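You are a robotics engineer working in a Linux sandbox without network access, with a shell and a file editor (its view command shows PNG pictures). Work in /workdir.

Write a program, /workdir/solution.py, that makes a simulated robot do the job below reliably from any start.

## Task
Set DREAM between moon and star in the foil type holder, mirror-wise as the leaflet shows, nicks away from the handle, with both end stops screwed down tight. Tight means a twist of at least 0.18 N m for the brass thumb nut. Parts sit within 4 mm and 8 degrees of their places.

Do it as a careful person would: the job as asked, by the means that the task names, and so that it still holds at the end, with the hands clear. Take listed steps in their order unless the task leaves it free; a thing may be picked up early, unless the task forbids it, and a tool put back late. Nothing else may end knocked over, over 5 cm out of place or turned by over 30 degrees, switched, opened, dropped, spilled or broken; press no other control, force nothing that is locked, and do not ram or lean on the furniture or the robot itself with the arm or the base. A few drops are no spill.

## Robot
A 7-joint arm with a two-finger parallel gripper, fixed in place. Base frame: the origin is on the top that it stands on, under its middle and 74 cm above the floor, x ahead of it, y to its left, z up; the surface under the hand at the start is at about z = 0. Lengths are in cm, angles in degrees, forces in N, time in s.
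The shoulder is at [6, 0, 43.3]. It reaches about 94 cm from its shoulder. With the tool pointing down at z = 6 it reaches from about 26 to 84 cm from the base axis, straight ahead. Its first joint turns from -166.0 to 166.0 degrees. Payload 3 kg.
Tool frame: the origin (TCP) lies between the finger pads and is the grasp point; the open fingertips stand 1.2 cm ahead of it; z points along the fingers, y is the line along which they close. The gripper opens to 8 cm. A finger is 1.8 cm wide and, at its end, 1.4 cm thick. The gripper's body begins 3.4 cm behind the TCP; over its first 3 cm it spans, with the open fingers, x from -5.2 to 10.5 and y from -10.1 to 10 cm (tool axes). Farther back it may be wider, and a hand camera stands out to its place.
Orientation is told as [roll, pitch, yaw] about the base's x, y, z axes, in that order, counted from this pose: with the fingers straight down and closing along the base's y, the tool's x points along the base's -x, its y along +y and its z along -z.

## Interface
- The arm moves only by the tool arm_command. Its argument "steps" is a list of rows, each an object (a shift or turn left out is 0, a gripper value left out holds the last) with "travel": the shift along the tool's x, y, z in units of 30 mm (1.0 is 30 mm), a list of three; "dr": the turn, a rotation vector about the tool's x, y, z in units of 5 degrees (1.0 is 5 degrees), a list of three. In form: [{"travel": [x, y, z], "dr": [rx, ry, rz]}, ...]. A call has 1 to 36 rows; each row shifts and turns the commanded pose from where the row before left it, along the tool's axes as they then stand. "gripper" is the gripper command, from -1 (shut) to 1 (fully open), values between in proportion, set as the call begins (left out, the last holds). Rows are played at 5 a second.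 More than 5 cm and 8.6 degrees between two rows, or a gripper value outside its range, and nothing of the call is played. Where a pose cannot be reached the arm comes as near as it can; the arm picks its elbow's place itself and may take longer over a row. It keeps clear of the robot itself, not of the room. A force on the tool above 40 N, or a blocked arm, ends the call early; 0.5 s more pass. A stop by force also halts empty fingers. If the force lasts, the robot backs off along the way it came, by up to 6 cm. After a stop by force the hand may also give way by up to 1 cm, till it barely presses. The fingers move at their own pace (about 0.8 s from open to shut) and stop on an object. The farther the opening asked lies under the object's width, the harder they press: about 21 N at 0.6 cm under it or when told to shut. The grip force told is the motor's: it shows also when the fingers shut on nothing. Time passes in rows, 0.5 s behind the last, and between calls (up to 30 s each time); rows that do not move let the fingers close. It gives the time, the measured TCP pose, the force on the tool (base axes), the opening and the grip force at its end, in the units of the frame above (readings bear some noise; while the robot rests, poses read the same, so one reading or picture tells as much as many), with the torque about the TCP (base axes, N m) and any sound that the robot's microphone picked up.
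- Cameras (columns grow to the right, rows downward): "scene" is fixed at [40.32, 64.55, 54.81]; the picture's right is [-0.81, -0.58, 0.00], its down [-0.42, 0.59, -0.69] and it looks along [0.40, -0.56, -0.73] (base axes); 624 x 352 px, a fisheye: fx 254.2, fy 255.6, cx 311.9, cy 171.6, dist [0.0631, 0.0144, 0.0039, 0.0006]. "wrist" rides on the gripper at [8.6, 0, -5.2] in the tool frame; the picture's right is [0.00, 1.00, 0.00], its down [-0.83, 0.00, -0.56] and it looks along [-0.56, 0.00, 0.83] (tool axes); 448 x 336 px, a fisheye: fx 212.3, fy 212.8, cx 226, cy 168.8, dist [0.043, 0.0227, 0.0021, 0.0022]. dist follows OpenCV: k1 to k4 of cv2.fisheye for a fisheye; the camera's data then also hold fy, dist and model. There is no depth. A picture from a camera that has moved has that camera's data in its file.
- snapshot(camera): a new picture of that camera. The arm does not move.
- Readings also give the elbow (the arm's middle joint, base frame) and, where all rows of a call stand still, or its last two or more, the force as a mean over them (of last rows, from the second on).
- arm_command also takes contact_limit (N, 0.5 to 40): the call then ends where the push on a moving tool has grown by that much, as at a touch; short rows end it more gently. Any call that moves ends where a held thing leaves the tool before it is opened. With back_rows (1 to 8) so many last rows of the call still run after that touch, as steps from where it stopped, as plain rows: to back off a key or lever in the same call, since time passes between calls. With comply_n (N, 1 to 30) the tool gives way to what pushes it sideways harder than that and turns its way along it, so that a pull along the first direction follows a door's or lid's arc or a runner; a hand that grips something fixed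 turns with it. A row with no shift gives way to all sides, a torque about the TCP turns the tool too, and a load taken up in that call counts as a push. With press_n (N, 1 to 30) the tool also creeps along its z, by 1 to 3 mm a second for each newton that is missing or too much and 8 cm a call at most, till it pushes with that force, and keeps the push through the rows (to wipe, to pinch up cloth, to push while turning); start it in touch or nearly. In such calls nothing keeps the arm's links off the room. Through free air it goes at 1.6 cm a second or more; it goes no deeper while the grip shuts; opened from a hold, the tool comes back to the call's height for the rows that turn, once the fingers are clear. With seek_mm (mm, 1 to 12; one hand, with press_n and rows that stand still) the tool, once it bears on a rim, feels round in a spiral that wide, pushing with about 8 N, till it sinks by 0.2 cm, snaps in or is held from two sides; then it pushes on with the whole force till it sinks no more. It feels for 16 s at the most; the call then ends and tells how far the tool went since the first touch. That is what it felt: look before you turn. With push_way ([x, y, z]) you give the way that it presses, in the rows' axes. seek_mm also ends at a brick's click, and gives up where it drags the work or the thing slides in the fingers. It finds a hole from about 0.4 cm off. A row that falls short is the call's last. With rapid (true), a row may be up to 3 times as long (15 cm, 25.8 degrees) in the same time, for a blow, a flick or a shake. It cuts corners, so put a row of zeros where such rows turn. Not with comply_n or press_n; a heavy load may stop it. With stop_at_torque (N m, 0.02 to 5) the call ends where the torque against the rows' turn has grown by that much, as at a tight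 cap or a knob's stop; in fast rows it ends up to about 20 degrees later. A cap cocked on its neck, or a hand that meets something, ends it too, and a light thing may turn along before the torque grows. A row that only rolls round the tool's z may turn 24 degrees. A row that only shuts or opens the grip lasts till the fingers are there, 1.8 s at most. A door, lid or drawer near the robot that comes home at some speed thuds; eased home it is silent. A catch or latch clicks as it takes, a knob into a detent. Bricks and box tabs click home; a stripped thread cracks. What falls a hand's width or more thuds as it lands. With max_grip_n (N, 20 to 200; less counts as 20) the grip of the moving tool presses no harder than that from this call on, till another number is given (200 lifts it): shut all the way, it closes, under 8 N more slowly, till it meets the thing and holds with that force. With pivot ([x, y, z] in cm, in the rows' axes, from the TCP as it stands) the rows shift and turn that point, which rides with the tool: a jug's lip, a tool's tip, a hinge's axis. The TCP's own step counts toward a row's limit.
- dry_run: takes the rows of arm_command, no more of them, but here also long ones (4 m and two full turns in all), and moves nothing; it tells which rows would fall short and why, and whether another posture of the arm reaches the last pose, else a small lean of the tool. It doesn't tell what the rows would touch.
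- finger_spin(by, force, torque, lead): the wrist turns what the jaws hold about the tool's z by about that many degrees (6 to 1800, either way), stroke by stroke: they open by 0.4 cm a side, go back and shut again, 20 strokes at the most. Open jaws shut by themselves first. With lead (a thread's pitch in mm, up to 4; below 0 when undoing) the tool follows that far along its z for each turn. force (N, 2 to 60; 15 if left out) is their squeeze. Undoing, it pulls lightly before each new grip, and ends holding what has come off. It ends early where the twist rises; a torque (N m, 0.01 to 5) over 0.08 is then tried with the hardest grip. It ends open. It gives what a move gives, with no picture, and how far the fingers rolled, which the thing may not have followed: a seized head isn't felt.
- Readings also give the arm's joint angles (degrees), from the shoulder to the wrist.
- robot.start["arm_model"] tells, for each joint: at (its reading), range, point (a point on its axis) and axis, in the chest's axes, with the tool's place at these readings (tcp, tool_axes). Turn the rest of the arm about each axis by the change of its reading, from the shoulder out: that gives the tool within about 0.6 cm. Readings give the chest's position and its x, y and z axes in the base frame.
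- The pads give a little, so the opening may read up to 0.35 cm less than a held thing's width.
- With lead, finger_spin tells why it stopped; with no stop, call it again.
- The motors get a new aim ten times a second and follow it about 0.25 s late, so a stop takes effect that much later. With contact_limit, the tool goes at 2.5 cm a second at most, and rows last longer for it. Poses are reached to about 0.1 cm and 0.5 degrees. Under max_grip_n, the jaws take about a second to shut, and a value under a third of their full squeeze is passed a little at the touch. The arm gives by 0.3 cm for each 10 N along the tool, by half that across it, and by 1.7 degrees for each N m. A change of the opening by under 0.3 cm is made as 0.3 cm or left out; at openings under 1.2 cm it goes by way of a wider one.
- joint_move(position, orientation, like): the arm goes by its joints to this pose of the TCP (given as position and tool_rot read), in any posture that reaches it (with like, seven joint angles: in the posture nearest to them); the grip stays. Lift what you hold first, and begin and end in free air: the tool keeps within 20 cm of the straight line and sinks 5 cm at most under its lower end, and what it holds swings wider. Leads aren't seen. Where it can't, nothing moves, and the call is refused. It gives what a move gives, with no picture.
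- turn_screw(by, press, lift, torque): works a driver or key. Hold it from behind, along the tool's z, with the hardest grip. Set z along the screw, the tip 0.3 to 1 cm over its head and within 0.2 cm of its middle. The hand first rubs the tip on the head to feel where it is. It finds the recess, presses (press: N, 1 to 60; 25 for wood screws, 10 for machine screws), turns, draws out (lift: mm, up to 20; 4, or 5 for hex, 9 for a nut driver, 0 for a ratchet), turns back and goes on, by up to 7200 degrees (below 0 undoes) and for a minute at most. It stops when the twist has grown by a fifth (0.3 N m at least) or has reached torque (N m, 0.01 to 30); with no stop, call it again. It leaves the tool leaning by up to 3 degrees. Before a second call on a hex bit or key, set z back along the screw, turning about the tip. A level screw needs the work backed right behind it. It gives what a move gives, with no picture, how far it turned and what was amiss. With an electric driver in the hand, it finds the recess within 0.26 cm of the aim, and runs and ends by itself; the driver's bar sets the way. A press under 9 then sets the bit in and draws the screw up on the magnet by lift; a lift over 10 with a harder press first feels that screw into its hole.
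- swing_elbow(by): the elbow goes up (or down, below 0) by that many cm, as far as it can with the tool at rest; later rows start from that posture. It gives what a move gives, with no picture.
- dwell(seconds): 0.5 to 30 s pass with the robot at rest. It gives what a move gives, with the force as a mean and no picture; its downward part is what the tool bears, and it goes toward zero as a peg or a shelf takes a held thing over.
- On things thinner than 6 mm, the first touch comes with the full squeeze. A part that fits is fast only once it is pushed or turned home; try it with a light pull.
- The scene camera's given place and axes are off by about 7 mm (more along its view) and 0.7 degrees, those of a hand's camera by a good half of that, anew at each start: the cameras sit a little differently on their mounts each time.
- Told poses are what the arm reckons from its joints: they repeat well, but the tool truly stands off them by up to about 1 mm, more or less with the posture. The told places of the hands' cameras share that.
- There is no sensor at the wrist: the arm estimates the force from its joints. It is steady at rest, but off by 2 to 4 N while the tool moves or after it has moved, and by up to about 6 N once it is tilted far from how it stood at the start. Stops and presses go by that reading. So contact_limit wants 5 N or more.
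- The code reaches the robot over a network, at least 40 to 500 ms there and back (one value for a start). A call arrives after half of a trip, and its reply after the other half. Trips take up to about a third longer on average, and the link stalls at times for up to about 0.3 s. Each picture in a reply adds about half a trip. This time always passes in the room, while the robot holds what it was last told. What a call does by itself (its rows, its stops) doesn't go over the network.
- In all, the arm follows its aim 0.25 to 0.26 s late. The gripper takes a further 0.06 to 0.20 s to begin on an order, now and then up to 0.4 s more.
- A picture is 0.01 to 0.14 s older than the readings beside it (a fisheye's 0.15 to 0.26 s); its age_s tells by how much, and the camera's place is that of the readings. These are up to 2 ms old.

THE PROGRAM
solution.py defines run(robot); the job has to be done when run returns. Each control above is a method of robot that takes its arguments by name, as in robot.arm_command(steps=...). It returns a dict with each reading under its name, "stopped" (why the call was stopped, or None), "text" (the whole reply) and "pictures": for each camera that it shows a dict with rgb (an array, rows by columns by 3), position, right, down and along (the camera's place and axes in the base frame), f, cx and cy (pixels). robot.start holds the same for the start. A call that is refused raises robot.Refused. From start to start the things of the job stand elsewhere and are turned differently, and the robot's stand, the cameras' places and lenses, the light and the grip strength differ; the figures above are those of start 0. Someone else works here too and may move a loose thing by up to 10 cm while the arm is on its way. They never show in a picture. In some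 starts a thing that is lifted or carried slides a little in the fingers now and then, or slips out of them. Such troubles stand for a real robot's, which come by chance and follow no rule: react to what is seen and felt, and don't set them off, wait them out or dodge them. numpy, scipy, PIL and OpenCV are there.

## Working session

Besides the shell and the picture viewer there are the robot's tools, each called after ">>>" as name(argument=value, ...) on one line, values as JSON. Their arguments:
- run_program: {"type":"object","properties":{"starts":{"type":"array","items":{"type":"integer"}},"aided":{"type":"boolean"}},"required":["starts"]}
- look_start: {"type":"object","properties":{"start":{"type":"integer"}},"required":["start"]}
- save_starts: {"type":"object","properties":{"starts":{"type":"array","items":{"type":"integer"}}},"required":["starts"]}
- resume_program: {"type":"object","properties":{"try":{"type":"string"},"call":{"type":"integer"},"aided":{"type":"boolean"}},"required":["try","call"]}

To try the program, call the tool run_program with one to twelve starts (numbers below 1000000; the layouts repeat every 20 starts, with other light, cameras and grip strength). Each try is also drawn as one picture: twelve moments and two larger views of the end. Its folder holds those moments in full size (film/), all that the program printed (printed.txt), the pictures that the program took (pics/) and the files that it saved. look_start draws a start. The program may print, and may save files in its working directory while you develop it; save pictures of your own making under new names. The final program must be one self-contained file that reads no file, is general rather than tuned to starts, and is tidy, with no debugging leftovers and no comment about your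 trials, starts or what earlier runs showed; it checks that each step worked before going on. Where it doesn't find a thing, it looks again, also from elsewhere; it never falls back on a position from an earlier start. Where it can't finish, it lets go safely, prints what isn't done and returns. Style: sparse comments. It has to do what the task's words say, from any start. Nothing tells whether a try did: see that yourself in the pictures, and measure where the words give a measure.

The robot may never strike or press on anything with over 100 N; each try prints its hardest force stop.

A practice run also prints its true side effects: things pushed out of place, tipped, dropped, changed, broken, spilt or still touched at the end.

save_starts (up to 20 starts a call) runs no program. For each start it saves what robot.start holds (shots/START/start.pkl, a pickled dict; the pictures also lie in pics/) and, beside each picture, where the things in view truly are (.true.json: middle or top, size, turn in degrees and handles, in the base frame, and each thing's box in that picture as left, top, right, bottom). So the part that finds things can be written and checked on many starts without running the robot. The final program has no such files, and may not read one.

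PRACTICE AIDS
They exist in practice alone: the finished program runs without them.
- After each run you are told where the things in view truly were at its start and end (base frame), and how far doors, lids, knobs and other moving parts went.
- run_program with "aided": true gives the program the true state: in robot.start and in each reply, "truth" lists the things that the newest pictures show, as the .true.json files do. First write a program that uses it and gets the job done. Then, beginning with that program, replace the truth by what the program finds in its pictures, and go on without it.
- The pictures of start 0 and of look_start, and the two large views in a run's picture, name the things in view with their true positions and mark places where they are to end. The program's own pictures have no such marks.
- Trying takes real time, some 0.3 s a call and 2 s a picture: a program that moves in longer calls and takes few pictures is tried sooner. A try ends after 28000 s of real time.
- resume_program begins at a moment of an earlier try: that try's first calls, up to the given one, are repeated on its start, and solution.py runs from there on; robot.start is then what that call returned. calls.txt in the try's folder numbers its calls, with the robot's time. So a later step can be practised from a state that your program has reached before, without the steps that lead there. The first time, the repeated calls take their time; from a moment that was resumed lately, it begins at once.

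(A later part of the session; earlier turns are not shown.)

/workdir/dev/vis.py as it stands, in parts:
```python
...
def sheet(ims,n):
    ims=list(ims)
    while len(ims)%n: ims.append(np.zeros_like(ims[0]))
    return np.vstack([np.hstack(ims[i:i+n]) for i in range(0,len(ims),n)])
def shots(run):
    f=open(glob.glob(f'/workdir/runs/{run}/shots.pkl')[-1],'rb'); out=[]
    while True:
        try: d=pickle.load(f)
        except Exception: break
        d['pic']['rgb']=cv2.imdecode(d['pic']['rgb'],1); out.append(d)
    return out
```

```bash
cd /workdir && ls -la . src dev runs v | head -150 && cat build.py
```

```text
.:
total 92
drwxr-xr-x  9 agent agent  4096 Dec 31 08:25 .
drwxr-xr-x 22 root  root   4096 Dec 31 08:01 ..
-rw-r--r--  1 agent agent   519 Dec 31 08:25 build.py
drwxr-xr-x  2 agent agent  4096 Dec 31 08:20 dev
drwxr-xr-x  2 agent agent  4096 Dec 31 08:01 pics
drwxr-xr-x 27 agent agent  4096 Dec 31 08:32 runs
drwxr-xr-x 22 agent agent  4096 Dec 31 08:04 shots
-rw-r--r--  1 agent agent 16740 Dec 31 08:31 solution.py
drwxr-xr-x  2 agent agent  4096 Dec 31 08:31 src
drwxr-xr-x  3 agent agent  4096 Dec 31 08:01 start0
-rw-r--r--  1 agent agent   737 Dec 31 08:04 tab.py
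-rw-r--r--  1 agent agent 23929 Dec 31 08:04 tab.txt
drwxr-xr-x  2 agent agent  4096 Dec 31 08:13 v

dev:
total 20
drwxr-xr-x 2 agent agent 4096 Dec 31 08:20 .
drwxr-xr-x 9 agent agent 4096 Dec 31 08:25 ..
-rw-r--r-- 1 agent agent 1653 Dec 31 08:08 base0.py
-rw-r--r-- 1 agent agent 1523 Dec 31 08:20 t1.py
-rw-r--r-- 1 agent agent 1450 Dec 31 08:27 vis.py

runs:
total 108
drwxr-xr-x 27 agent agent 4096 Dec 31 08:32 .
drwxr-xr-x  9 agent agent 4096 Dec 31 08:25 ..
drwxr-xr-x  3 agent agent 4096 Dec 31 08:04 002_start1
drwxr-xr-x  4 agent agent 4096 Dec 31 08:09 003_start0
drwxr-xr-x  4 agent agent 4096 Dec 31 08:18 004_start7
drwxr-xr-x  4 agent agent 4096 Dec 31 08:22 005_start7
drwxr-xr-x  4 agent agent 4096 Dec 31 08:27 006_start3
drwxr-xr-x  4 agent agent 4096 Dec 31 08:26 006_start5
drwxr-xr-x  4 agent agent 4096 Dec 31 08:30 007_start1
drwxr-xr-x  4 agent agent 4096 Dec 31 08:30 007_start10
drwxr-xr-x  4 agent agent 4096 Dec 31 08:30 007_start11
drwxr-xr-x  4 agent agent 4096 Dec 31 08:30 007_start12
drwxr-xr-x  4 agent agent 4096 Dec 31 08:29 007_start13
drwxr-xr-x  4 agent agent 4096 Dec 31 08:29 007_start14
drwxr-xr-x  4 agent agent 4096 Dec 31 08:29 007_start16
drwxr-xr-x  4 agent agent 4096 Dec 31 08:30 007_start17
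drwxr-xr-x  4 agent agent 4096 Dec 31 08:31 007_start18
drwxr-xr-x  4 agent agent 4096 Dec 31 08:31 007_start19
drwxr-xr-x  4 agent agent 4096 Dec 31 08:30 007_start5
drwxr-xr-x  4 agent agent 4096 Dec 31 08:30 007_start9
drwxr-xr-x  4 agent agent 4096 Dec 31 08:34 008_start12
drwxr-xr-x  4 agent agent 4096 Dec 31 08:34 008_start21
drwxr-xr-x  4 agent agent 4096 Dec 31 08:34 008_start29
drwxr-xr-x  4 agent agent 4096 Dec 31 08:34 008_start34
drwxr-xr-x  4 agent agent 4096 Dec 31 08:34 008_start36
drwxr-xr-x  4 agent agent 4096 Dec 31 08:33 008_start37
drwxr-xr-x  4 agent agent 4096 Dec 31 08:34 008_start5

src:
total 32
drwxr-xr-x 2 agent agent 4096 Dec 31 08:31 .
drwxr-xr-x 9 agent agent 4096 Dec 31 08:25 ..
-rw-r--r-- 1 agent agent 5048 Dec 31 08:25 a_geom.py
-rw-r--r-- 1 agent agent 6908 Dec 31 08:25 d_arm.py
-rw-r--r-- 1 agent agent 1888 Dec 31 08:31 dev.py
-rw-r--r-- 1 agent agent 2896 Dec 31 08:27 x_collect.py

v:
total 18660
drwxr-xr-x 2 agent agent    4096 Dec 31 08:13 .
drwxr-xr-x 9 agent agent    4096 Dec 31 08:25 ..
-rw-r--r-- 1 agent agent 3230120 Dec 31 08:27 a.png
-rw-r--r-- 1 agent agent 2270415 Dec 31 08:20 b.png
-rw-r--r-- 1 agent agent 1435004 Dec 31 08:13 c.png
-rw-r--r-- 1 agent agent 4488793 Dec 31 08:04 scene_0.png
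-rw-r--r-- 1 agent agent 3066127 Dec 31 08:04 scene_1.png
-rw-r--r-- 1 agent agent 2751011 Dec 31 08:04 wrist_0.png
-rw-r--r-- 1 agent agent 1844225 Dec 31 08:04 wrist_1.png
import sys,re,glob
args=sys.argv[1:]
final='final' in args
files=[a for a in args if a!='final'] or [f[4:-3] for f in sorted(glob.glob('src/[a-w]_*.py'))]
if files[0]=='+': files=[f[4:-3] for f in sorted(glob.glob('src/[a-w]_*.py'))]+files[1:]
if not final: files.insert(1,'dev')
t=''.join(open(f'src/{f}.py').read() for f in files)
if final: t=''.join(l for l in t.splitlines(True) if not l.rstrip().endswith('#D'))
open('solution.py','w').write(t); compile(t,'solution.py','exec'); print(len(t.splitlines()),'lines')
```

```bash
cd /workdir && cat src/a_geom.py src/d_arm.py src/dev.py src/x_collect.py dev/vis.py
```

```text
"""Sets DREAM between moon and star in the foil type holder. Lengths in cm, angles in degrees."""
import itertools

import cv2
import numpy as np
from scipy import ndimage
from scipy.spatial.transform import Rotation

X, Y, Z = np.eye(3)
inv = np.linalg.inv
norm = np.linalg.norm


class Trouble(Exception):
    """A step did not work; the caller may try it another way."""


# ---------------------------------------------------------------- geometry

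def turn(v):
    return Rotation.from_rotvec(np.asarray(v, float), degrees=True).as_matrix()


def turn_of(R):
    return Rotation.from_matrix(R).as_rotvec(degrees=True)


def pose(p=(0, 0, 0), R=None):
    T = np.eye(4)
    T[:3, 3] = p
    if R is not None:
        T[:3, :3] = R
    return T


def flat(x, y, z, yaw=0.0):
    return pose((x, y, z), turn(Z * yaw))


def shifted(T, by):
    return pose(T[:3, 3] + by, T[:3, :3])


def apply(T, P):
    return np.asarray(P, float) @ T[:3, :3].T + T[:3, 3]


def heading(v):
    return float(np.degrees(np.arctan2(v[1], v[0])))


def wrap(a, low=-180.0):
    return (a - low) % 360 + low


def unit(v):
    return v / (norm(v, axis=-1, keepdims=True) + 1e-12)


def angle(u, v):
    return float(np.degrees(np.arccos(np.clip(unit(u) @ unit(v), -1, 1))))


def apart(A, B):
    return norm(A[:3, 3] - B[:3, 3]), norm(turn_of(A[:3, :3].T @ B[:3, :3]))


class Solid:
    """A box, or a cylinder about its own z."""

    def __init__(self, T, half, round_=False):
        self.T, self.half, self.round = T, np.asarray(half, float), round_

    def moved(self, T):
        return Solid(T @ self.T, self.half, self.round)

    def local(self, P):
        return (P - self.T[:3, 3]) @ self.T[:3, :3]

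    def distance(self, P):
        q = self.local(P)
        d = np.abs(q) - self.half
        if self.round:
            d = np.stack([np.hypot(q[..., 0], q[..., 1]) - self.half[0], d[..., 2]], -1)
        return norm(np.maximum(d, 0), axis=-1) + np.minimum(d.max(-1), 0)

    def hides(self, eye, P, grow=0.0):
        o = self.local(eye)
        d = self.local(P) - o + 1e-9
        half = self.half + grow
        a, b = (-half - o) / d, (half - o) / d
        near, far = np.minimum(a, b).max(-1), np.maximum(a, b).min(-1)
        if self.round:
            dd = (d[..., :2] ** 2).sum(-1)
            mid = -(d[..., :2] @ o[:2]) / dd
            span = np.sqrt(np.maximum(mid ** 2 - (o[:2] @ o[:2] - half[0] ** 2) / dd, 0))
            near, far = np.maximum(near, mid - span), np.minimum(far, mid + span)
        return (near < far) & (near < 1) & (far > 0)

    def surface(self, step):
        ticks = [np.linspace(-h, h, int(np.ceil(2 * h / step)) + 1) for h in self.half]
        P = np.stack(np.meshgrid(*ticks), -1).reshape(-1, 3)
        P = P[(np.abs(P) > self.half - 1e-6).any(1)]
        if self.round:
            P[:, :2] = unit(P[:, :2]) * np.abs(P[:, :2]).max(1, keepdims=True)
        return apply(self.T, P)


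def box(xs, ys, zs):
    spans = np.array([xs, ys, zs], float)
    return Solid(pose(spans.mean(1)), np.abs(spans[:, 1] - spans[:, 0]) / 2)


def drum(x, y, radius, zs):
    return Solid(pose((x, y, np.mean(zs))), (radius, radius, (zs[1] - zs[0]) / 2), True)


def clearance(P, solids, cap=3.0):
    """Least distance from the points to the solids, up to cap."""
    low, high = P.min(0), P.max(0)
    for s in solids:
        reach = np.abs(s.T[:3, :3]) @ s.half + max(cap, 0)
        a, b = s.T[:3, 3] - reach, s.T[:3, 3] + reach
        if (a < high).all() and (b > low).all():
            Q = P[P[:, 2] < b[2]]
            Q = Q[((Q > a) & (Q < b)).all(1)]
            if len(Q):
                cap = min(cap, s.distance(Q).min())
    return cap


# ---------------------------------------------------------------- the robot's own shape

TOOL_DOWN = np.diag([-1.0, 1.0, -1.0])
SHOULDER = np.array([6.0, 0.0, 43.3])
POLE = np.array([-17.5, 16.5, 0.0])
POLE_BEARING = heading(POLE - SHOULDER)
STAND = [box((-20.2, 14.4), (-22, 22), (6.2, 10)), box((-14, 10), (-16, 16), (0, 6.2)),
         drum(*POLE[:2], 3.0, (10, 120)), drum(*POLE[:2], 4.7, (10, 11.2)), drum(4, 0, 11, (10, 50))]
TABLE = box((-200, 200), (-200, 200), (-5, 0))
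MOUNT = pose((8.6, 0, -5.2), turn(Y * -34.25) @ turn(Z * 90))
HAND = [box((-2.1, 2.1), (-10.1, 10.1), (-10.5, -3.4)), box((-5.3, -3), (-1.6, 1.6), (-8, -3.9)),
        Solid(MOUNT @ pose((0, 0, -1.2)), (1.25, 1.25, 1.25)), box((2, 8), (-0.6, 0.6), (-9.5, -6.5))]
WRIST = [drum(0, 0, 4.8, (-29, -10)), box((-3, 3), (-9, 0), (-13.5, -10))]
HAND_POINTS = np.vstack([s.surface(1.0) for s in HAND] + [s.surface(2.0) for s in WRIST])


def fingers(opening):
    parts = [((-0.9, 0.9), (0, 1.4), (-0.95, 1.2)), ((-1, 1), (0.8, 2.1), (-1.6, -0.6)),
             ((-1.1, 1.1), (1.1, 2.65), (-3.4, -1.4))]
    return [box(xs, side * (opening / 2 + np.array(ys)), zs) for side in (-1, 1) for xs, ys, zs in parts]


FINGER_POINTS = np.vstack([s.surface(0.45) for s in fingers(0)[3:]])


def finger_points(opening):
    P = FINGER_POINTS + Y * opening / 2
    return np.vstack([P, P * (1, -1, 1)])


# ---------------------------------------------------------------- moving the arm

def polar(T):
    """Bearing, radius and height about the shoulder, wrist roll, and the lean about two level axes."""
    d = T[:3, 3] - SHOULDER
    bearing = wrap(heading(d), POLE_BEARING - 360)
    R = turn(Z * -bearing) @ T[:3, :3]
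    lean = unit(np.cross(-Z, R[:, 2])) * angle(-Z, R[:, 2])
    roll = wrap(-heading((turn(-lean) @ R @ TOOL_DOWN)[:, 0]), -225)
    return np.array([bearing, np.hypot(*d[:2]), T[2, 3], roll, lean[0], lean[1]])


def from_polar(s):
    swing = turn(Z * s[0])
    place = SHOULDER * (1, 1, 0) + swing[:, 0] * s[1] + Z * s[2]
    return pose(place, swing @ turn((s[4], s[5], 0)) @ turn(Z * -s[3]) @ TOOL_DOWN)


def strain(T):
    """0 where the arm reaches a pose with ease, 1 and more at the end of its reach."""
    axis = T[:3, 2]
    flange = T[:3, 3] - 20.7 * axis - SHOULDER
    wrist = flange - 8.8 * unit(flange - axis * (flange @ axis))
    span = norm(wrist)
    if not 20 < span < 71.8:
        return 2.0
    slope = np.degrees(np.arcsin(-wrist[2] / span) + np.arccos((span ** 2 + 476) / (78.56 * span))) + 12.1
    bend = 90 - slope - np.degrees(np.arctan2(axis @ unit(wrist * (1, 1, 0)), -axis[2]))
    roll = abs(polar(T)[3] + 45)
    return max(0, (span - 66) / 5.2, (26 - span) / 5, (-bend - 15) / 18, (roll - 125) / 33)


def glide(states):
    """Poses along straight lines between polar states."""
    path = []
    for a, b in zip(states, states[1:]):
        d = b - a
        length = norm([np.radians(d[0]) * max(a[1], b[1]), d[1], d[2]])
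        n = int(np.ceil(max(length / 3.0, (abs(d[0] - d[3]) + norm(d[4:])) / 7.5, 1e-3)))
        path += [from_polar(a + d * (i + 1) / n) for i in range(n)]
    return path


def row(A, B):
    step = inv(A) @ B
    return {"travel": (step[:3, 3] / 3).tolist(), "dr": (turn_of(step[:3, :3]) / 5).tolist()}


class Arm:
    def __init__(self, robot):
        self.robot = robot
        self.aim = None
        self.note(robot.start, True)

    def note(self, reply, new_aim=False):
        self.reply = reply
        R = Rotation.from_euler("xyz", reply["tool_rot"], degrees=True).as_matrix() @ TOOL_DOWN
        self.T = pose(reply["position"], R)
        self.opening = reply["gripper_width"]
        self.force = np.array(reply.get("mean force", reply["contact_force"]))
        self.stopped = reply["stopped"]
        self.astray = not new_aim and bool((np.array(apart(self.aim, self.T)) > (0.6, 2.5)).any())
        if new_aim or self.stopped or self.astray:
            self.aim = self.T
        return reply

    def follow(self, path, step=4.5, rest=0, **options):
        """Goes through the poses; False where it was stopped or fell short."""
        rows, at = [], self.aim
        for goal in path:
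            far, wide = apart(at, goal)
            n = max(1, int(np.ceil(max(far / step, wide / 8.0))))
            start, spin = at, turn_of(at[:3, :3].T @ goal[:3, :3])
            for k in np.arange(1, n + 1) / n:
                T = pose(start[:3, 3] * (1 - k) + goal[:3, 3] * k, start[:3, :3] @ turn(spin * k))
                rows.append((row(at, T), T))
                at = T
        rows += [({}, at)] * rest
        for i in range(0, len(rows), 36):
            chunk = rows[i:i + 36]
            reply = self.robot.arm_command(steps=[r for r, _ in chunk], **options)
            self.aim = chunk[-1][1]
            self.note(reply)
            LOG('  mv', len(chunk), chunk[-1][1][:3, 3], self.T[:3, 3] - chunk[-1][1][:3, 3], reply['tool_rot'], 'F', self.force, 'w', self.opening, options, self.stopped, 'ASTRAY' * self.astray, EXTRA(reply))  #D
            if self.stopped or self.astray:
                return False
        return True

    def move(self, T, **options):
        return self.follow([T], **options)

    def settle(self, T, within=0.035):
        """Corrects the aim until the measured pose is the one asked."""
        for _ in range(3):
            far, wide = apart(self.T, T)
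            if far < within and wide < 0.5:
                break
            fix = turn(turn_of(T[:3, :3] @ self.T[:3, :3].T) * (0.7 if wide > 0.4 else 0))
            self.move(pose(self.aim[:3, 3] + (T[:3, 3] - self.T[:3, 3]) * 0.8, fix @ self.aim[:3, :3]), rest=1)

    def grip(self, opening):
        self.follow([], rest=1, gripper=float(np.clip(opening / 4 - 1, -1, 1)))

    def can_follow(self, path):
        path = path[::-1][::len(path) // 36 + 1][::-1]
        try:
            reply = self.robot.dry_run(steps=[row(A, B) for A, B in zip([self.aim] + path, path)])
        except self.robot.Refused:
            return False
        short = reply.get("would fall short")
        if short: LOG('  dry', len(path), path[-1][:3, 3], str(short)[:12], str(short)[str(short).find('('):][:150])  #D
        return not short

    def routes(self, start, goal, solids, load=None):
        """Ways round the robot that keep the hand and its load off the solids, shortest first."""
        body = np.vstack([HAND_POINTS, finger_points(self.opening)[::3]] + ([] if load is None else [load]))
        ends = [(T, clearance(apply(T, body), solids) - 0.15) for T in (start, goal)]
        a, b = polar(start), polar(goal)
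        weight = np.array([0.7, 1, 1.5, 0.12, 0.2, 0.2])
        rng = np.random.default_rng(0)
        ways = [[a, b]]
        for _ in range(160):
            height = max(a[2], b[2]) + rng.choice([0, 0, 2, 5, 10, 22])
            vias = []
            for share in np.sort(rng.choice([0, 0, 0.15, 0.5, 0.85, 1, 1], rng.integers(1, 4))):
                via = a + (b - a) * share
                via[1] += (rng.uniform(33, 46) - via[1]) * rng.choice([0, 0.5, 1])
                via[2] = min(height, 42)
                via[3] = a[3] + (b[3] - a[3]) * rng.choice([share, share, 0, 1])
                via[4:] *= rng.choice([0, 1, 1])
                vias.append(via)
            ways.append([a, *vias, b])
        ways.sort(key=lambda w: norm(np.diff(w, axis=0) * weight, axis=1).sum() + len(w))

        def free(T):
            need = min([1.5] + [room + 0.15 * norm(T[:3, 3] - E[:3, 3]) for E, room in ends])
            return strain(T) < 1.15 and clearance(apply(T, body), solids, 1.6) >= need

        for way in ways:
            path = glide(way)
            if all(free(path[i]) for i in rng.permutation(len(path))):
                yield path

    def travel(self, goal, solids, load=None, onward=(), tries=3):
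        """Goes to goal by a free way from which the onward poses can be reached; False if there is none."""
        for path in itertools.islice(self.routes(self.aim, goal, solids, load), 0, tries * 4, 4):
            if self.can_follow(path + list(onward)):
                if not self.follow(path, rest=2):
                    raise Trouble(f"the arm stopped on its way ({self.stopped or 'out of reach'})")
                return True
        return False


import time as _time, pickle as _pickle
_LOGF = None
_CALLS = [0]
def LOG(*a):
    global _LOGF
    if _LOGF is None: _LOGF = open('log.txt', 'w', buffering=1)
    def f(v):
        if isinstance(v, np.ndarray):
            if v.shape == (4, 4): return f'<{f(v[:3, 3])} yaw {heading(v[:3, 0]):.1f} up {f(v[:3, 2])}>'
            return str(np.round(v, 2).tolist()).replace(' ', '')
        if isinstance(v, (float, np.floating)): return f'{v:.2f}'
        return str(v)
    print(f'{_CALLS[0]}|{_time.process_time():.0f}', *[f(v) for v in a if not (v is None or (isinstance(v, (str, dict)) and not v))], file=_LOGF)
def EXTRA(r):
    known = ('stopped', 'text', 'time_s', 'position', 'tool_rot', 'contact_force', 'torque', 'gripper_width', 'grip_force', 'joint angles', 'elbow', "joints allow a turn about the tool's z of", 'chest position', 'chest axes', 'truth', 'pictures', 'mean force')
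    return {k: v for k, v in r.items() if k not in known}
class Spy:
    def __init__(s, r):
        s._r = r; s.start = r.start; s.Refused = r.Refused; s.last = r.start; s.truth = {}; s.f = open('shots.pkl', 'wb'); s.see(r.start)
    def see(s, d):
        for t in d.get('truth') or []:
            if 'yaw' in t and 'size' in t and 'centre' in t: s.truth[t['name'], round(t['centre'][0]), round(t['centre'][1])] = t
    def __getattr__(s, n):
        def call(**k):
            _CALLS[0] += 1
            d = getattr(s._r, n)(**k)
            s.see(d)
            if 'position' in d: s.last = d
            if n == 'snapshot':
                c = dict(list(d['pictures'].values())[0]); c['rgb'] = cv2.imencode('.png', c['rgb'])[1]
                _pickle.dump(dict(call=_CALLS[0], pic=c, truth=d.get('truth'), tag=s.__dict__.get('tag'), **{k: s.last[k] for k in ('position', 'tool_rot', 'gripper_width', 'joint angles', 'time_s')}), s.f); s.f.flush()
            return d
        return call


def true_solids(r):
    out = list(STAND) + [TABLE]
    for t in r.truth.values():
        T = flat(*t['centre'], t.get('yaw', 0))
        if 'leaflet' in t['name']:
            out.append(Solid(T @ pose((0, -2.9, 0), turn(X * -27)), (21, .6, 15)))
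        else: out.append(Solid(T, np.array(t['size']) / 2))
    return out
def run(robot):
    r = Spy(robot); arm = Arm(r); rng = np.random.default_rng(int(abs(robot.start['position'][0]) * 100))
    def snap(tag): r.tag = tag; r.snapshot(camera='wrist')
    arm.move(shifted(arm.T, Z * (38 - arm.T[2, 3])))
    high = STAND + [box((-200, 200), (-200, 200), (0, 30))]
    for s in [(b, 34, 38, w, 0, 0) for b, w in ((-5, 0), (20, 0), (45, 0), (70, 0), (95, 0), (112, -25))] + [(b, 55, 35, w, 0, 0) for b, w in ((120, -70), (105, 0), (80, 0), (55, 0), (35, 0), (12, 0))]:
        T = from_polar(np.array(s, float))
        if s[1] > 50: T = T @ pose(R=turn(Y * 18))
        if arm.travel(T, high): snap('far')
        else: LOG('NO', s)
    for w in (4, 0, 8):
        arm.grip(w); arm.follow([], rest=1); snap('fing')
    def look(p, dist, tag, yaw=None, leans=(0, 15, 34)):
        solids = true_solids(r); C = []
        for y in range(0, 360, 20):
            for lean in leans:
                R = turn(Z * y) @ TOOL_DOWN @ turn(Y * lean)
                T = pose(np.array(p) - R @ apply(MOUNT, Z * dist), R)
                if strain(T) < .9: C.append((abs(wrap(y - yaw)) / 60 + strain(T) * 2 + leans.index(lean) * .5, len(C), T))
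        n = 0
        for _, _, T in sorted(C):
            P = apply(T, np.vstack([HAND_POINTS, finger_points(8)]))
            if clearance(P, solids) < 1.8 or any(s.hides(apply(T @ MOUNT, (0, 0, 0)), np.array([p]), .8)[0] for s in STAND): continue
            if arm.travel(T, solids, tries=2): snap(tag); LOG(tag, arm.reply['joint angles']); return
            n += 1
            if n > 3: break
        LOG('NOLOOK', tag, p)
    things = sorted([t for t in r.truth.values() if any(k in t['name'] for k in ('type board', 'holder', 'stop', 'nut', 'star orn', 'letter r'))], key=lambda t: -wrap(heading(np.array(t['centre']) - SHOULDER), -215))
    for t in things:
        p = t['centre']; az = heading(np.array(p) - SHOULDER)
        if 'holder' in t['name']:
            look(p, 24, 'holder', az, (20, 0, 34))
            H = flat(*p, t['yaw'])
            look(apply(H, (8, -3.9, 0)), 16, 'holder', t['yaw']); look(apply(H, (-8, -3.9, 0)), 16, 'holder', t['yaw'] + 180)
        elif 'second' in t['name']:
            for y, l in ((0, (20, 0)), (-80, (0, 20)), (90, (34, 15)), (170, (20, 34))): look(p, 20, 'board', az + y, l)
        elif 'board' in t['name']:
            look(p, 22, 'board', az, (34, 20, 45)); look(p, 22, 'board', az + 170, (20, 34, 0))
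        else:
            look(p, 14, t['name'], rng.uniform(0, 360))
            if t['tilt'] > 3: look(p, 14, t['name'], rng.uniform(0, 360))
import numpy as np, cv2, pickle, glob
def proj(c,P):
    P=np.asarray(P,float); d=P-c['position']
    x=d@c['right'];y=d@c['down'];z=d@c['along']
    r=np.hypot(x,y)+1e-12; t=np.arctan2(r,z); k=c['dist']; t2=t*t
    td=t*(1+t2*(k[0]+t2*(k[1]+t2*(k[2]+t2*k[3]))))
    return np.stack([c['cx']+c['f']*td*x/r,c['cy']+c['fy']*td*y/r],-1)
def undist(c,f=420,W=900,H=700,flip=False):
    u,v=np.meshgrid(np.arange(W)-W/2,np.arange(H)-H/2)
    if flip:u=-u;v=-v
    P=c['position']+u[...,None]/f*c['right']+v[...,None]/f*c['down']+c['along']
    m=proj(c,P).astype(np.float32)
    return cv2.remap(c['rgb'][...,::-1],m[...,0],m[...,1],cv2.INTER_CUBIC)
def plane(c,o,ex,ey,w,h,ppc):
    u,v=np.meshgrid((np.arange(int(w*ppc))+.5)/ppc-w/2,(np.arange(int(h*ppc))+.5)/ppc-h/2)
    P=np.array(o)+u[...,None]*np.array(ex)-v[...,None]*np.array(ey)
    m=proj(c,P).astype(np.float32)
    return cv2.remap(c['rgb'][...,::-1],m[...,0],m[...,1],cv2.INTER_CUBIC)
def load(p): 
    d=pickle.load(open(p,'rb')); return list(d['pictures'].values())[0]
def sheet(ims,n):
    ims=list(ims)
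    while len(ims)%n: ims.append(np.zeros_like(ims[0]))
    return np.vstack([np.hstack(ims[i:i+n]) for i in range(0,len(ims),n)])
def shots(run):
    f=open(glob.glob(f'/workdir/runs/{run}/shots.pkl')[-1],'rb'); out=[]
    while True:
        try: d=pickle.load(f)
        except Exception: break
        d['pic']['rgb']=cv2.imdecode(d['pic']['rgb'],1); out.append(d)
    return out
```

View /workdir/start0/pics/000_scene.png

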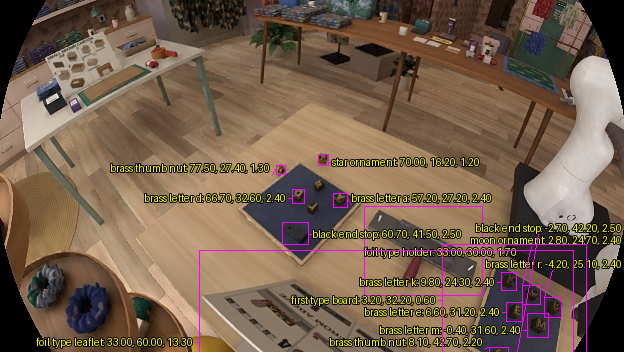

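```bash
cd /workdir && head -c 4000 tab.txt; cat > dev/t2.py <<'E'
import sys; sys.path.insert(0,'dev')
from vis import *
S=shots('008_start21')
print([s['tag'] for s in S])
print(S[15]['truth'][:3])
cv2.imwrite('v/a.png',sheet([s['pic']['rgb'][...,::-1] for s in S if s['tag']!='fing'][:16],4))
E
python3 dev/t2.py
```

```text
== 0 [14.91, 49.4, 30.69] [0.0, 0.0, -0.1] [79.3, 2.6, 0.5, 135.6, -0.1, 41.9, 79.9] scene [40.32 64.55 54.81] [ 0.3998 -0.5592 -0.7263] wf 212.3 (336, 448, 3) [-0.0, 0.01, 43.31]
    black end stop       (-2.7, 42.2, 2.5) [6.4, 2.5, 2.6] 45.0 0 
    black end stop       (60.7, 41.5, 2.5) [6.4, 2.5, 2.6] -5.0 0 
    brass letter a       (57.2, 27.2, 2.4) [2.3, 2.5, 2.3] -11.0 0 
    brass letter d       (66.7, 32.6, 2.4) [2.2, 2.5, 2.3] -170.0 0 
    brass letter e       (6.6, 31.2, 2.4) [1.8, 2.5, 2.3] 3.0 0 
    brass letter k       (9.8, 24.3, 2.4) [2.0, 2.5, 2.3] -3.0 0 
    brass letter m       (-0.4, 31.6, 2.4) [2.6, 2.5, 2.3] -180.0 0 
    brass letter r       (-4.2, 25.1, 2.4) [2.0, 2.5, 2.3] -9.0 0 
    brass thumb nut      (8.1, 42.7, 2.2) [2.6, 2.6, 2.0] 110.0 0 
    brass thumb nut      (77.5, 27.4, 1.3) [2.6, 2.6, 2.0] 82.0 90 
    dollar coin          (8.0, 79.0, 18.1) [2.6, 2.6, 0.2] -90.0 0 
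    first type board     (3.2, 32.2, 0.6) [23.0, 24.0, 1.2] -3.0 0 
    foil type holder     (33.0, 30.0, 1.7) [28.9, 14.2, 3.4] 0.0 0 
    foil type leaflet    (33.0, 60.0, 13.3) [42.0, 19.3, 26.5] 0.0 0 
    moon ornament        (2.8, 24.7, 2.4) [1.9, 2.5, 2.3] 84.0 0 
    star ornament        (70.0, 16.2, 1.2) [2.4, 2.5, 2.3] -69.0 0 
== 1 [15.25, 41.29, 27.63] [0.0, 0.0, 0.0] [74.2, -5.5, 3.3, 151.4, 0.6, 34.1, 76.9] scene [ 4.77 64.31 55.03] [-0.2805 -0.8429 -0.4591] wf 212.3 (336, 448, 3) [-0.01, 0.02, 43.31]
    black end stop       (-18.9, 37.5, 2.5) [6.4, 2.5, 2.6] 15.0 0 
    black end stop       (46.3, 40.0, 2.5) [6.4, 2.5, 2.6] -13.0 0 
    brass letter a       (41.0, 26.3, 2.4) [2.3, 2.5, 2.3] -19.0 0 
    brass letter d       (49.7, 31.3, 2.4) [2.2, 2.5, 2.3] -7.0 0 
    brass letter e       (-8.9, 32.2, 2.4) [1.8, 2.5, 2.3] 21.0 0 
    brass letter k       (-3.8, 26.6, 2.4) [2.0, 2.5, 2.3] 15.0 0 
    brass letter l       (45.9, 32.1, 2.4) [1.6, 2.5, 2.3] 170.0 0 
    brass letter m       (-15.6, 30.3, 2.4) [2.6, 2.5, 2.3] -162.0 0 
    brass letter r       (-17.3, 23.0, 2.4) [2.0, 2.5, 2.3] 9.0 0 
    brass thumb nut      (-9.3, 47.6, 1.3) [2.6, 2.6, 2.0] -164.0 90 
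    brass thumb nut      (45.3, 47.0, 1.3) [2.6, 2.6, 2.0] 169.0 90 
    first type board     (-12.5, 32.0, 0.6) [23.0, 24.0, 1.2] 15.0 0 
    foil type holder     (18.0, 30.0, 1.7) [28.9, 14.2, 3.4] 0.0 0 
    foil type leaflet    (17.1, 59.0, 13.3) [42.0, 19.3, 26.5] 1.0 0 
    moon ornament        (-10.5, 24.8, 2.4) [1.9, 2.5, 2.3] 102.0 0 
    star ornament        (61.1, 22.9, 1.2) [2.4, 2.5, 2.3] 46.0 0 
== 2 [45.49, 5.72, 29.4] [0.1, 0.0, -0.1] [6.0, -12.0, 2.4, 155.2, 1.0, 36.8, 7.7] scene [39.91 49.84 54.61] [-0.1157 -0.1962 -0.9737] wf 212.3 (336, 448, 3) [0.01, -0.0, 43.31]
    black end stop       (-3.1, 39.8, 2.5) [6.4, 2.5, 2.6] 86.0 0 
    black end stop       (64.5, 35.7, 2.5) [6.4, 2.5, 2.6] 80.0 0 
    brass letter a       (62.7, 21.0, 2.4) [2.3, 2.5, 2.3] -1.0 0 
    brass letter d       (72.6, 28.6, 2.4) [2.2, 2.5, 2.3] -79.0 0 
    brass letter e       (5.8, 32.0, 2.4) [1.8, 2.5, 2.3] -1.0 0 
    brass letter l       (65.6, 28.0, 2.4) [1.6, 2.5, 2.3] -172.0 0 
    brass letter m       (-1.2, 32.8, 2.4) [2.6, 2.5, 2.3] 176.0 0 
    brass letter p       (69.7, 21.6, 2.4) [1.8, 2.5, 2.3] 2.0 0 
    brass letter r       (-5.4, 26.6, 2.4) [2.0, 2.5, 2.3] -13.0 0 
    brass thumb nut      (-9.5, 42.0, 1.0) [2.6, 2.6, 2.0] 93.0 0 
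    brass thumb nut      (63.2, 47.6, 1.0) [2.6, 2.6, 2.0] 126.0 0 
    foil type holder     (33.0, 30.0, 1.7) [28.9, 14.2, 3.4] 0.0 0 
    moon ornament        (1.5, 25.8, 2.4) [1.9, 2.5, 2.3] 80.0 0 
    second type board    (69.0, 29.1, 0.6) [23.0, 24.0, 1.2] 5.0 0 
    star ornament        (70.5, 15.5, 1.2) [2.4, 2.5, 2.3] 172.0 0 
== 3 [48.71, 27.69, 27.04] [0.0, -0.1, 0.1] [33.1, 7.8, -0.1, 135.4, -0.1, 36.8, 33.0] scene [22.29 64.41 70.93] [ 0.3548 -0.7295 -0.5848] wf 212.3 (336, 448, 3) [0.0, 0.01, 43.3]
    black end stop       (-8.1, 38.0, 2.5) [6.4, 2.5, 2.6] -6.0 0 
    black end stop       (50.['far', 'far', 'far', 'far', 'far', 'far', 'far', 'far', 'far', 'far', 'far', 'fing', 'fing', 'fing', 'brass letter r', 'black end stop', 'board', 'board', 'brass thumb nut', 'brass thumb nut', 'holder', 'holder', 'holder', 'brass thumb nut', 'brass thumb nut', 'black end stop', 'board', 'board', 'board', 'board', 'star ornament']
[{'name': 'foil type holder', 'centre': [18.0, 30.0, 1.7], 'size': [28.9, 14.2, 3.4], 'yaw': 0.0, 'tilt': 0, 'foot_top_z': [0.0, 3.4]}, {'name': 'star ornament', 'centre': [61.1, 23.0, 1.2], 'size': [2.4, 2.5, 2.3], 'yaw': 46.0, 'tilt': 0, 'foot_top_z': [0.0, 2.3]}, {'name': 'brass letter m', 'centre': [-15.7, 30.3, 2.4], 'size': [2.6, 2.5, 2.3], 'yaw': -162.0, 'tilt': 0, 'foot_top_z': [1.2, 3.5]}]
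```

View /workdir/v/a.png

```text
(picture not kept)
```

```bash
cd /workdir && cat > dev/t2.py <<'E'
import sys; sys.path.insert(0,'dev')
from vis import *
ims=[]
for r in ['008_start21','008_start36','008_start12']:
    S=shots(r)
    ims+=[s['pic']['rgb'][...,::-1] for s in S if s['tag']=='holder']
cv2.imwrite('v/a.png',cv2.resize(sheet(ims,3),None,fx=1.4,fy=1.4,interpolation=cv2.INTER_CUBIC))
E
python3 dev/t2.py; ls runs/003_start0
```

```text
calls.txt
film
film.png
pics
printed.txt
s000_leaf.pkl
s001_leaf.pkl
s002_leaf.pkl
s003_leaf.pkl
s004_leaf.pkl
s005_leaf.pkl
s006_leaf.pkl
s007_leaf.pkl
s008_leaf.pkl
s009_hold.pkl
s010_hold.pkl
s011_hold.pkl
s012_hold.pkl
s013_hold.pkl
s014_hold.pkl
s015_stop.pkl
s016_stop.pkl
s017_stop.pkl
s018_let.pkl
s019_let.pkl
s020_nut.pkl
s021_star.pkl
s022_nut.pkl
s023_stop.pkl
s024_let.pkl
s025_let.pkl
solution.py
```

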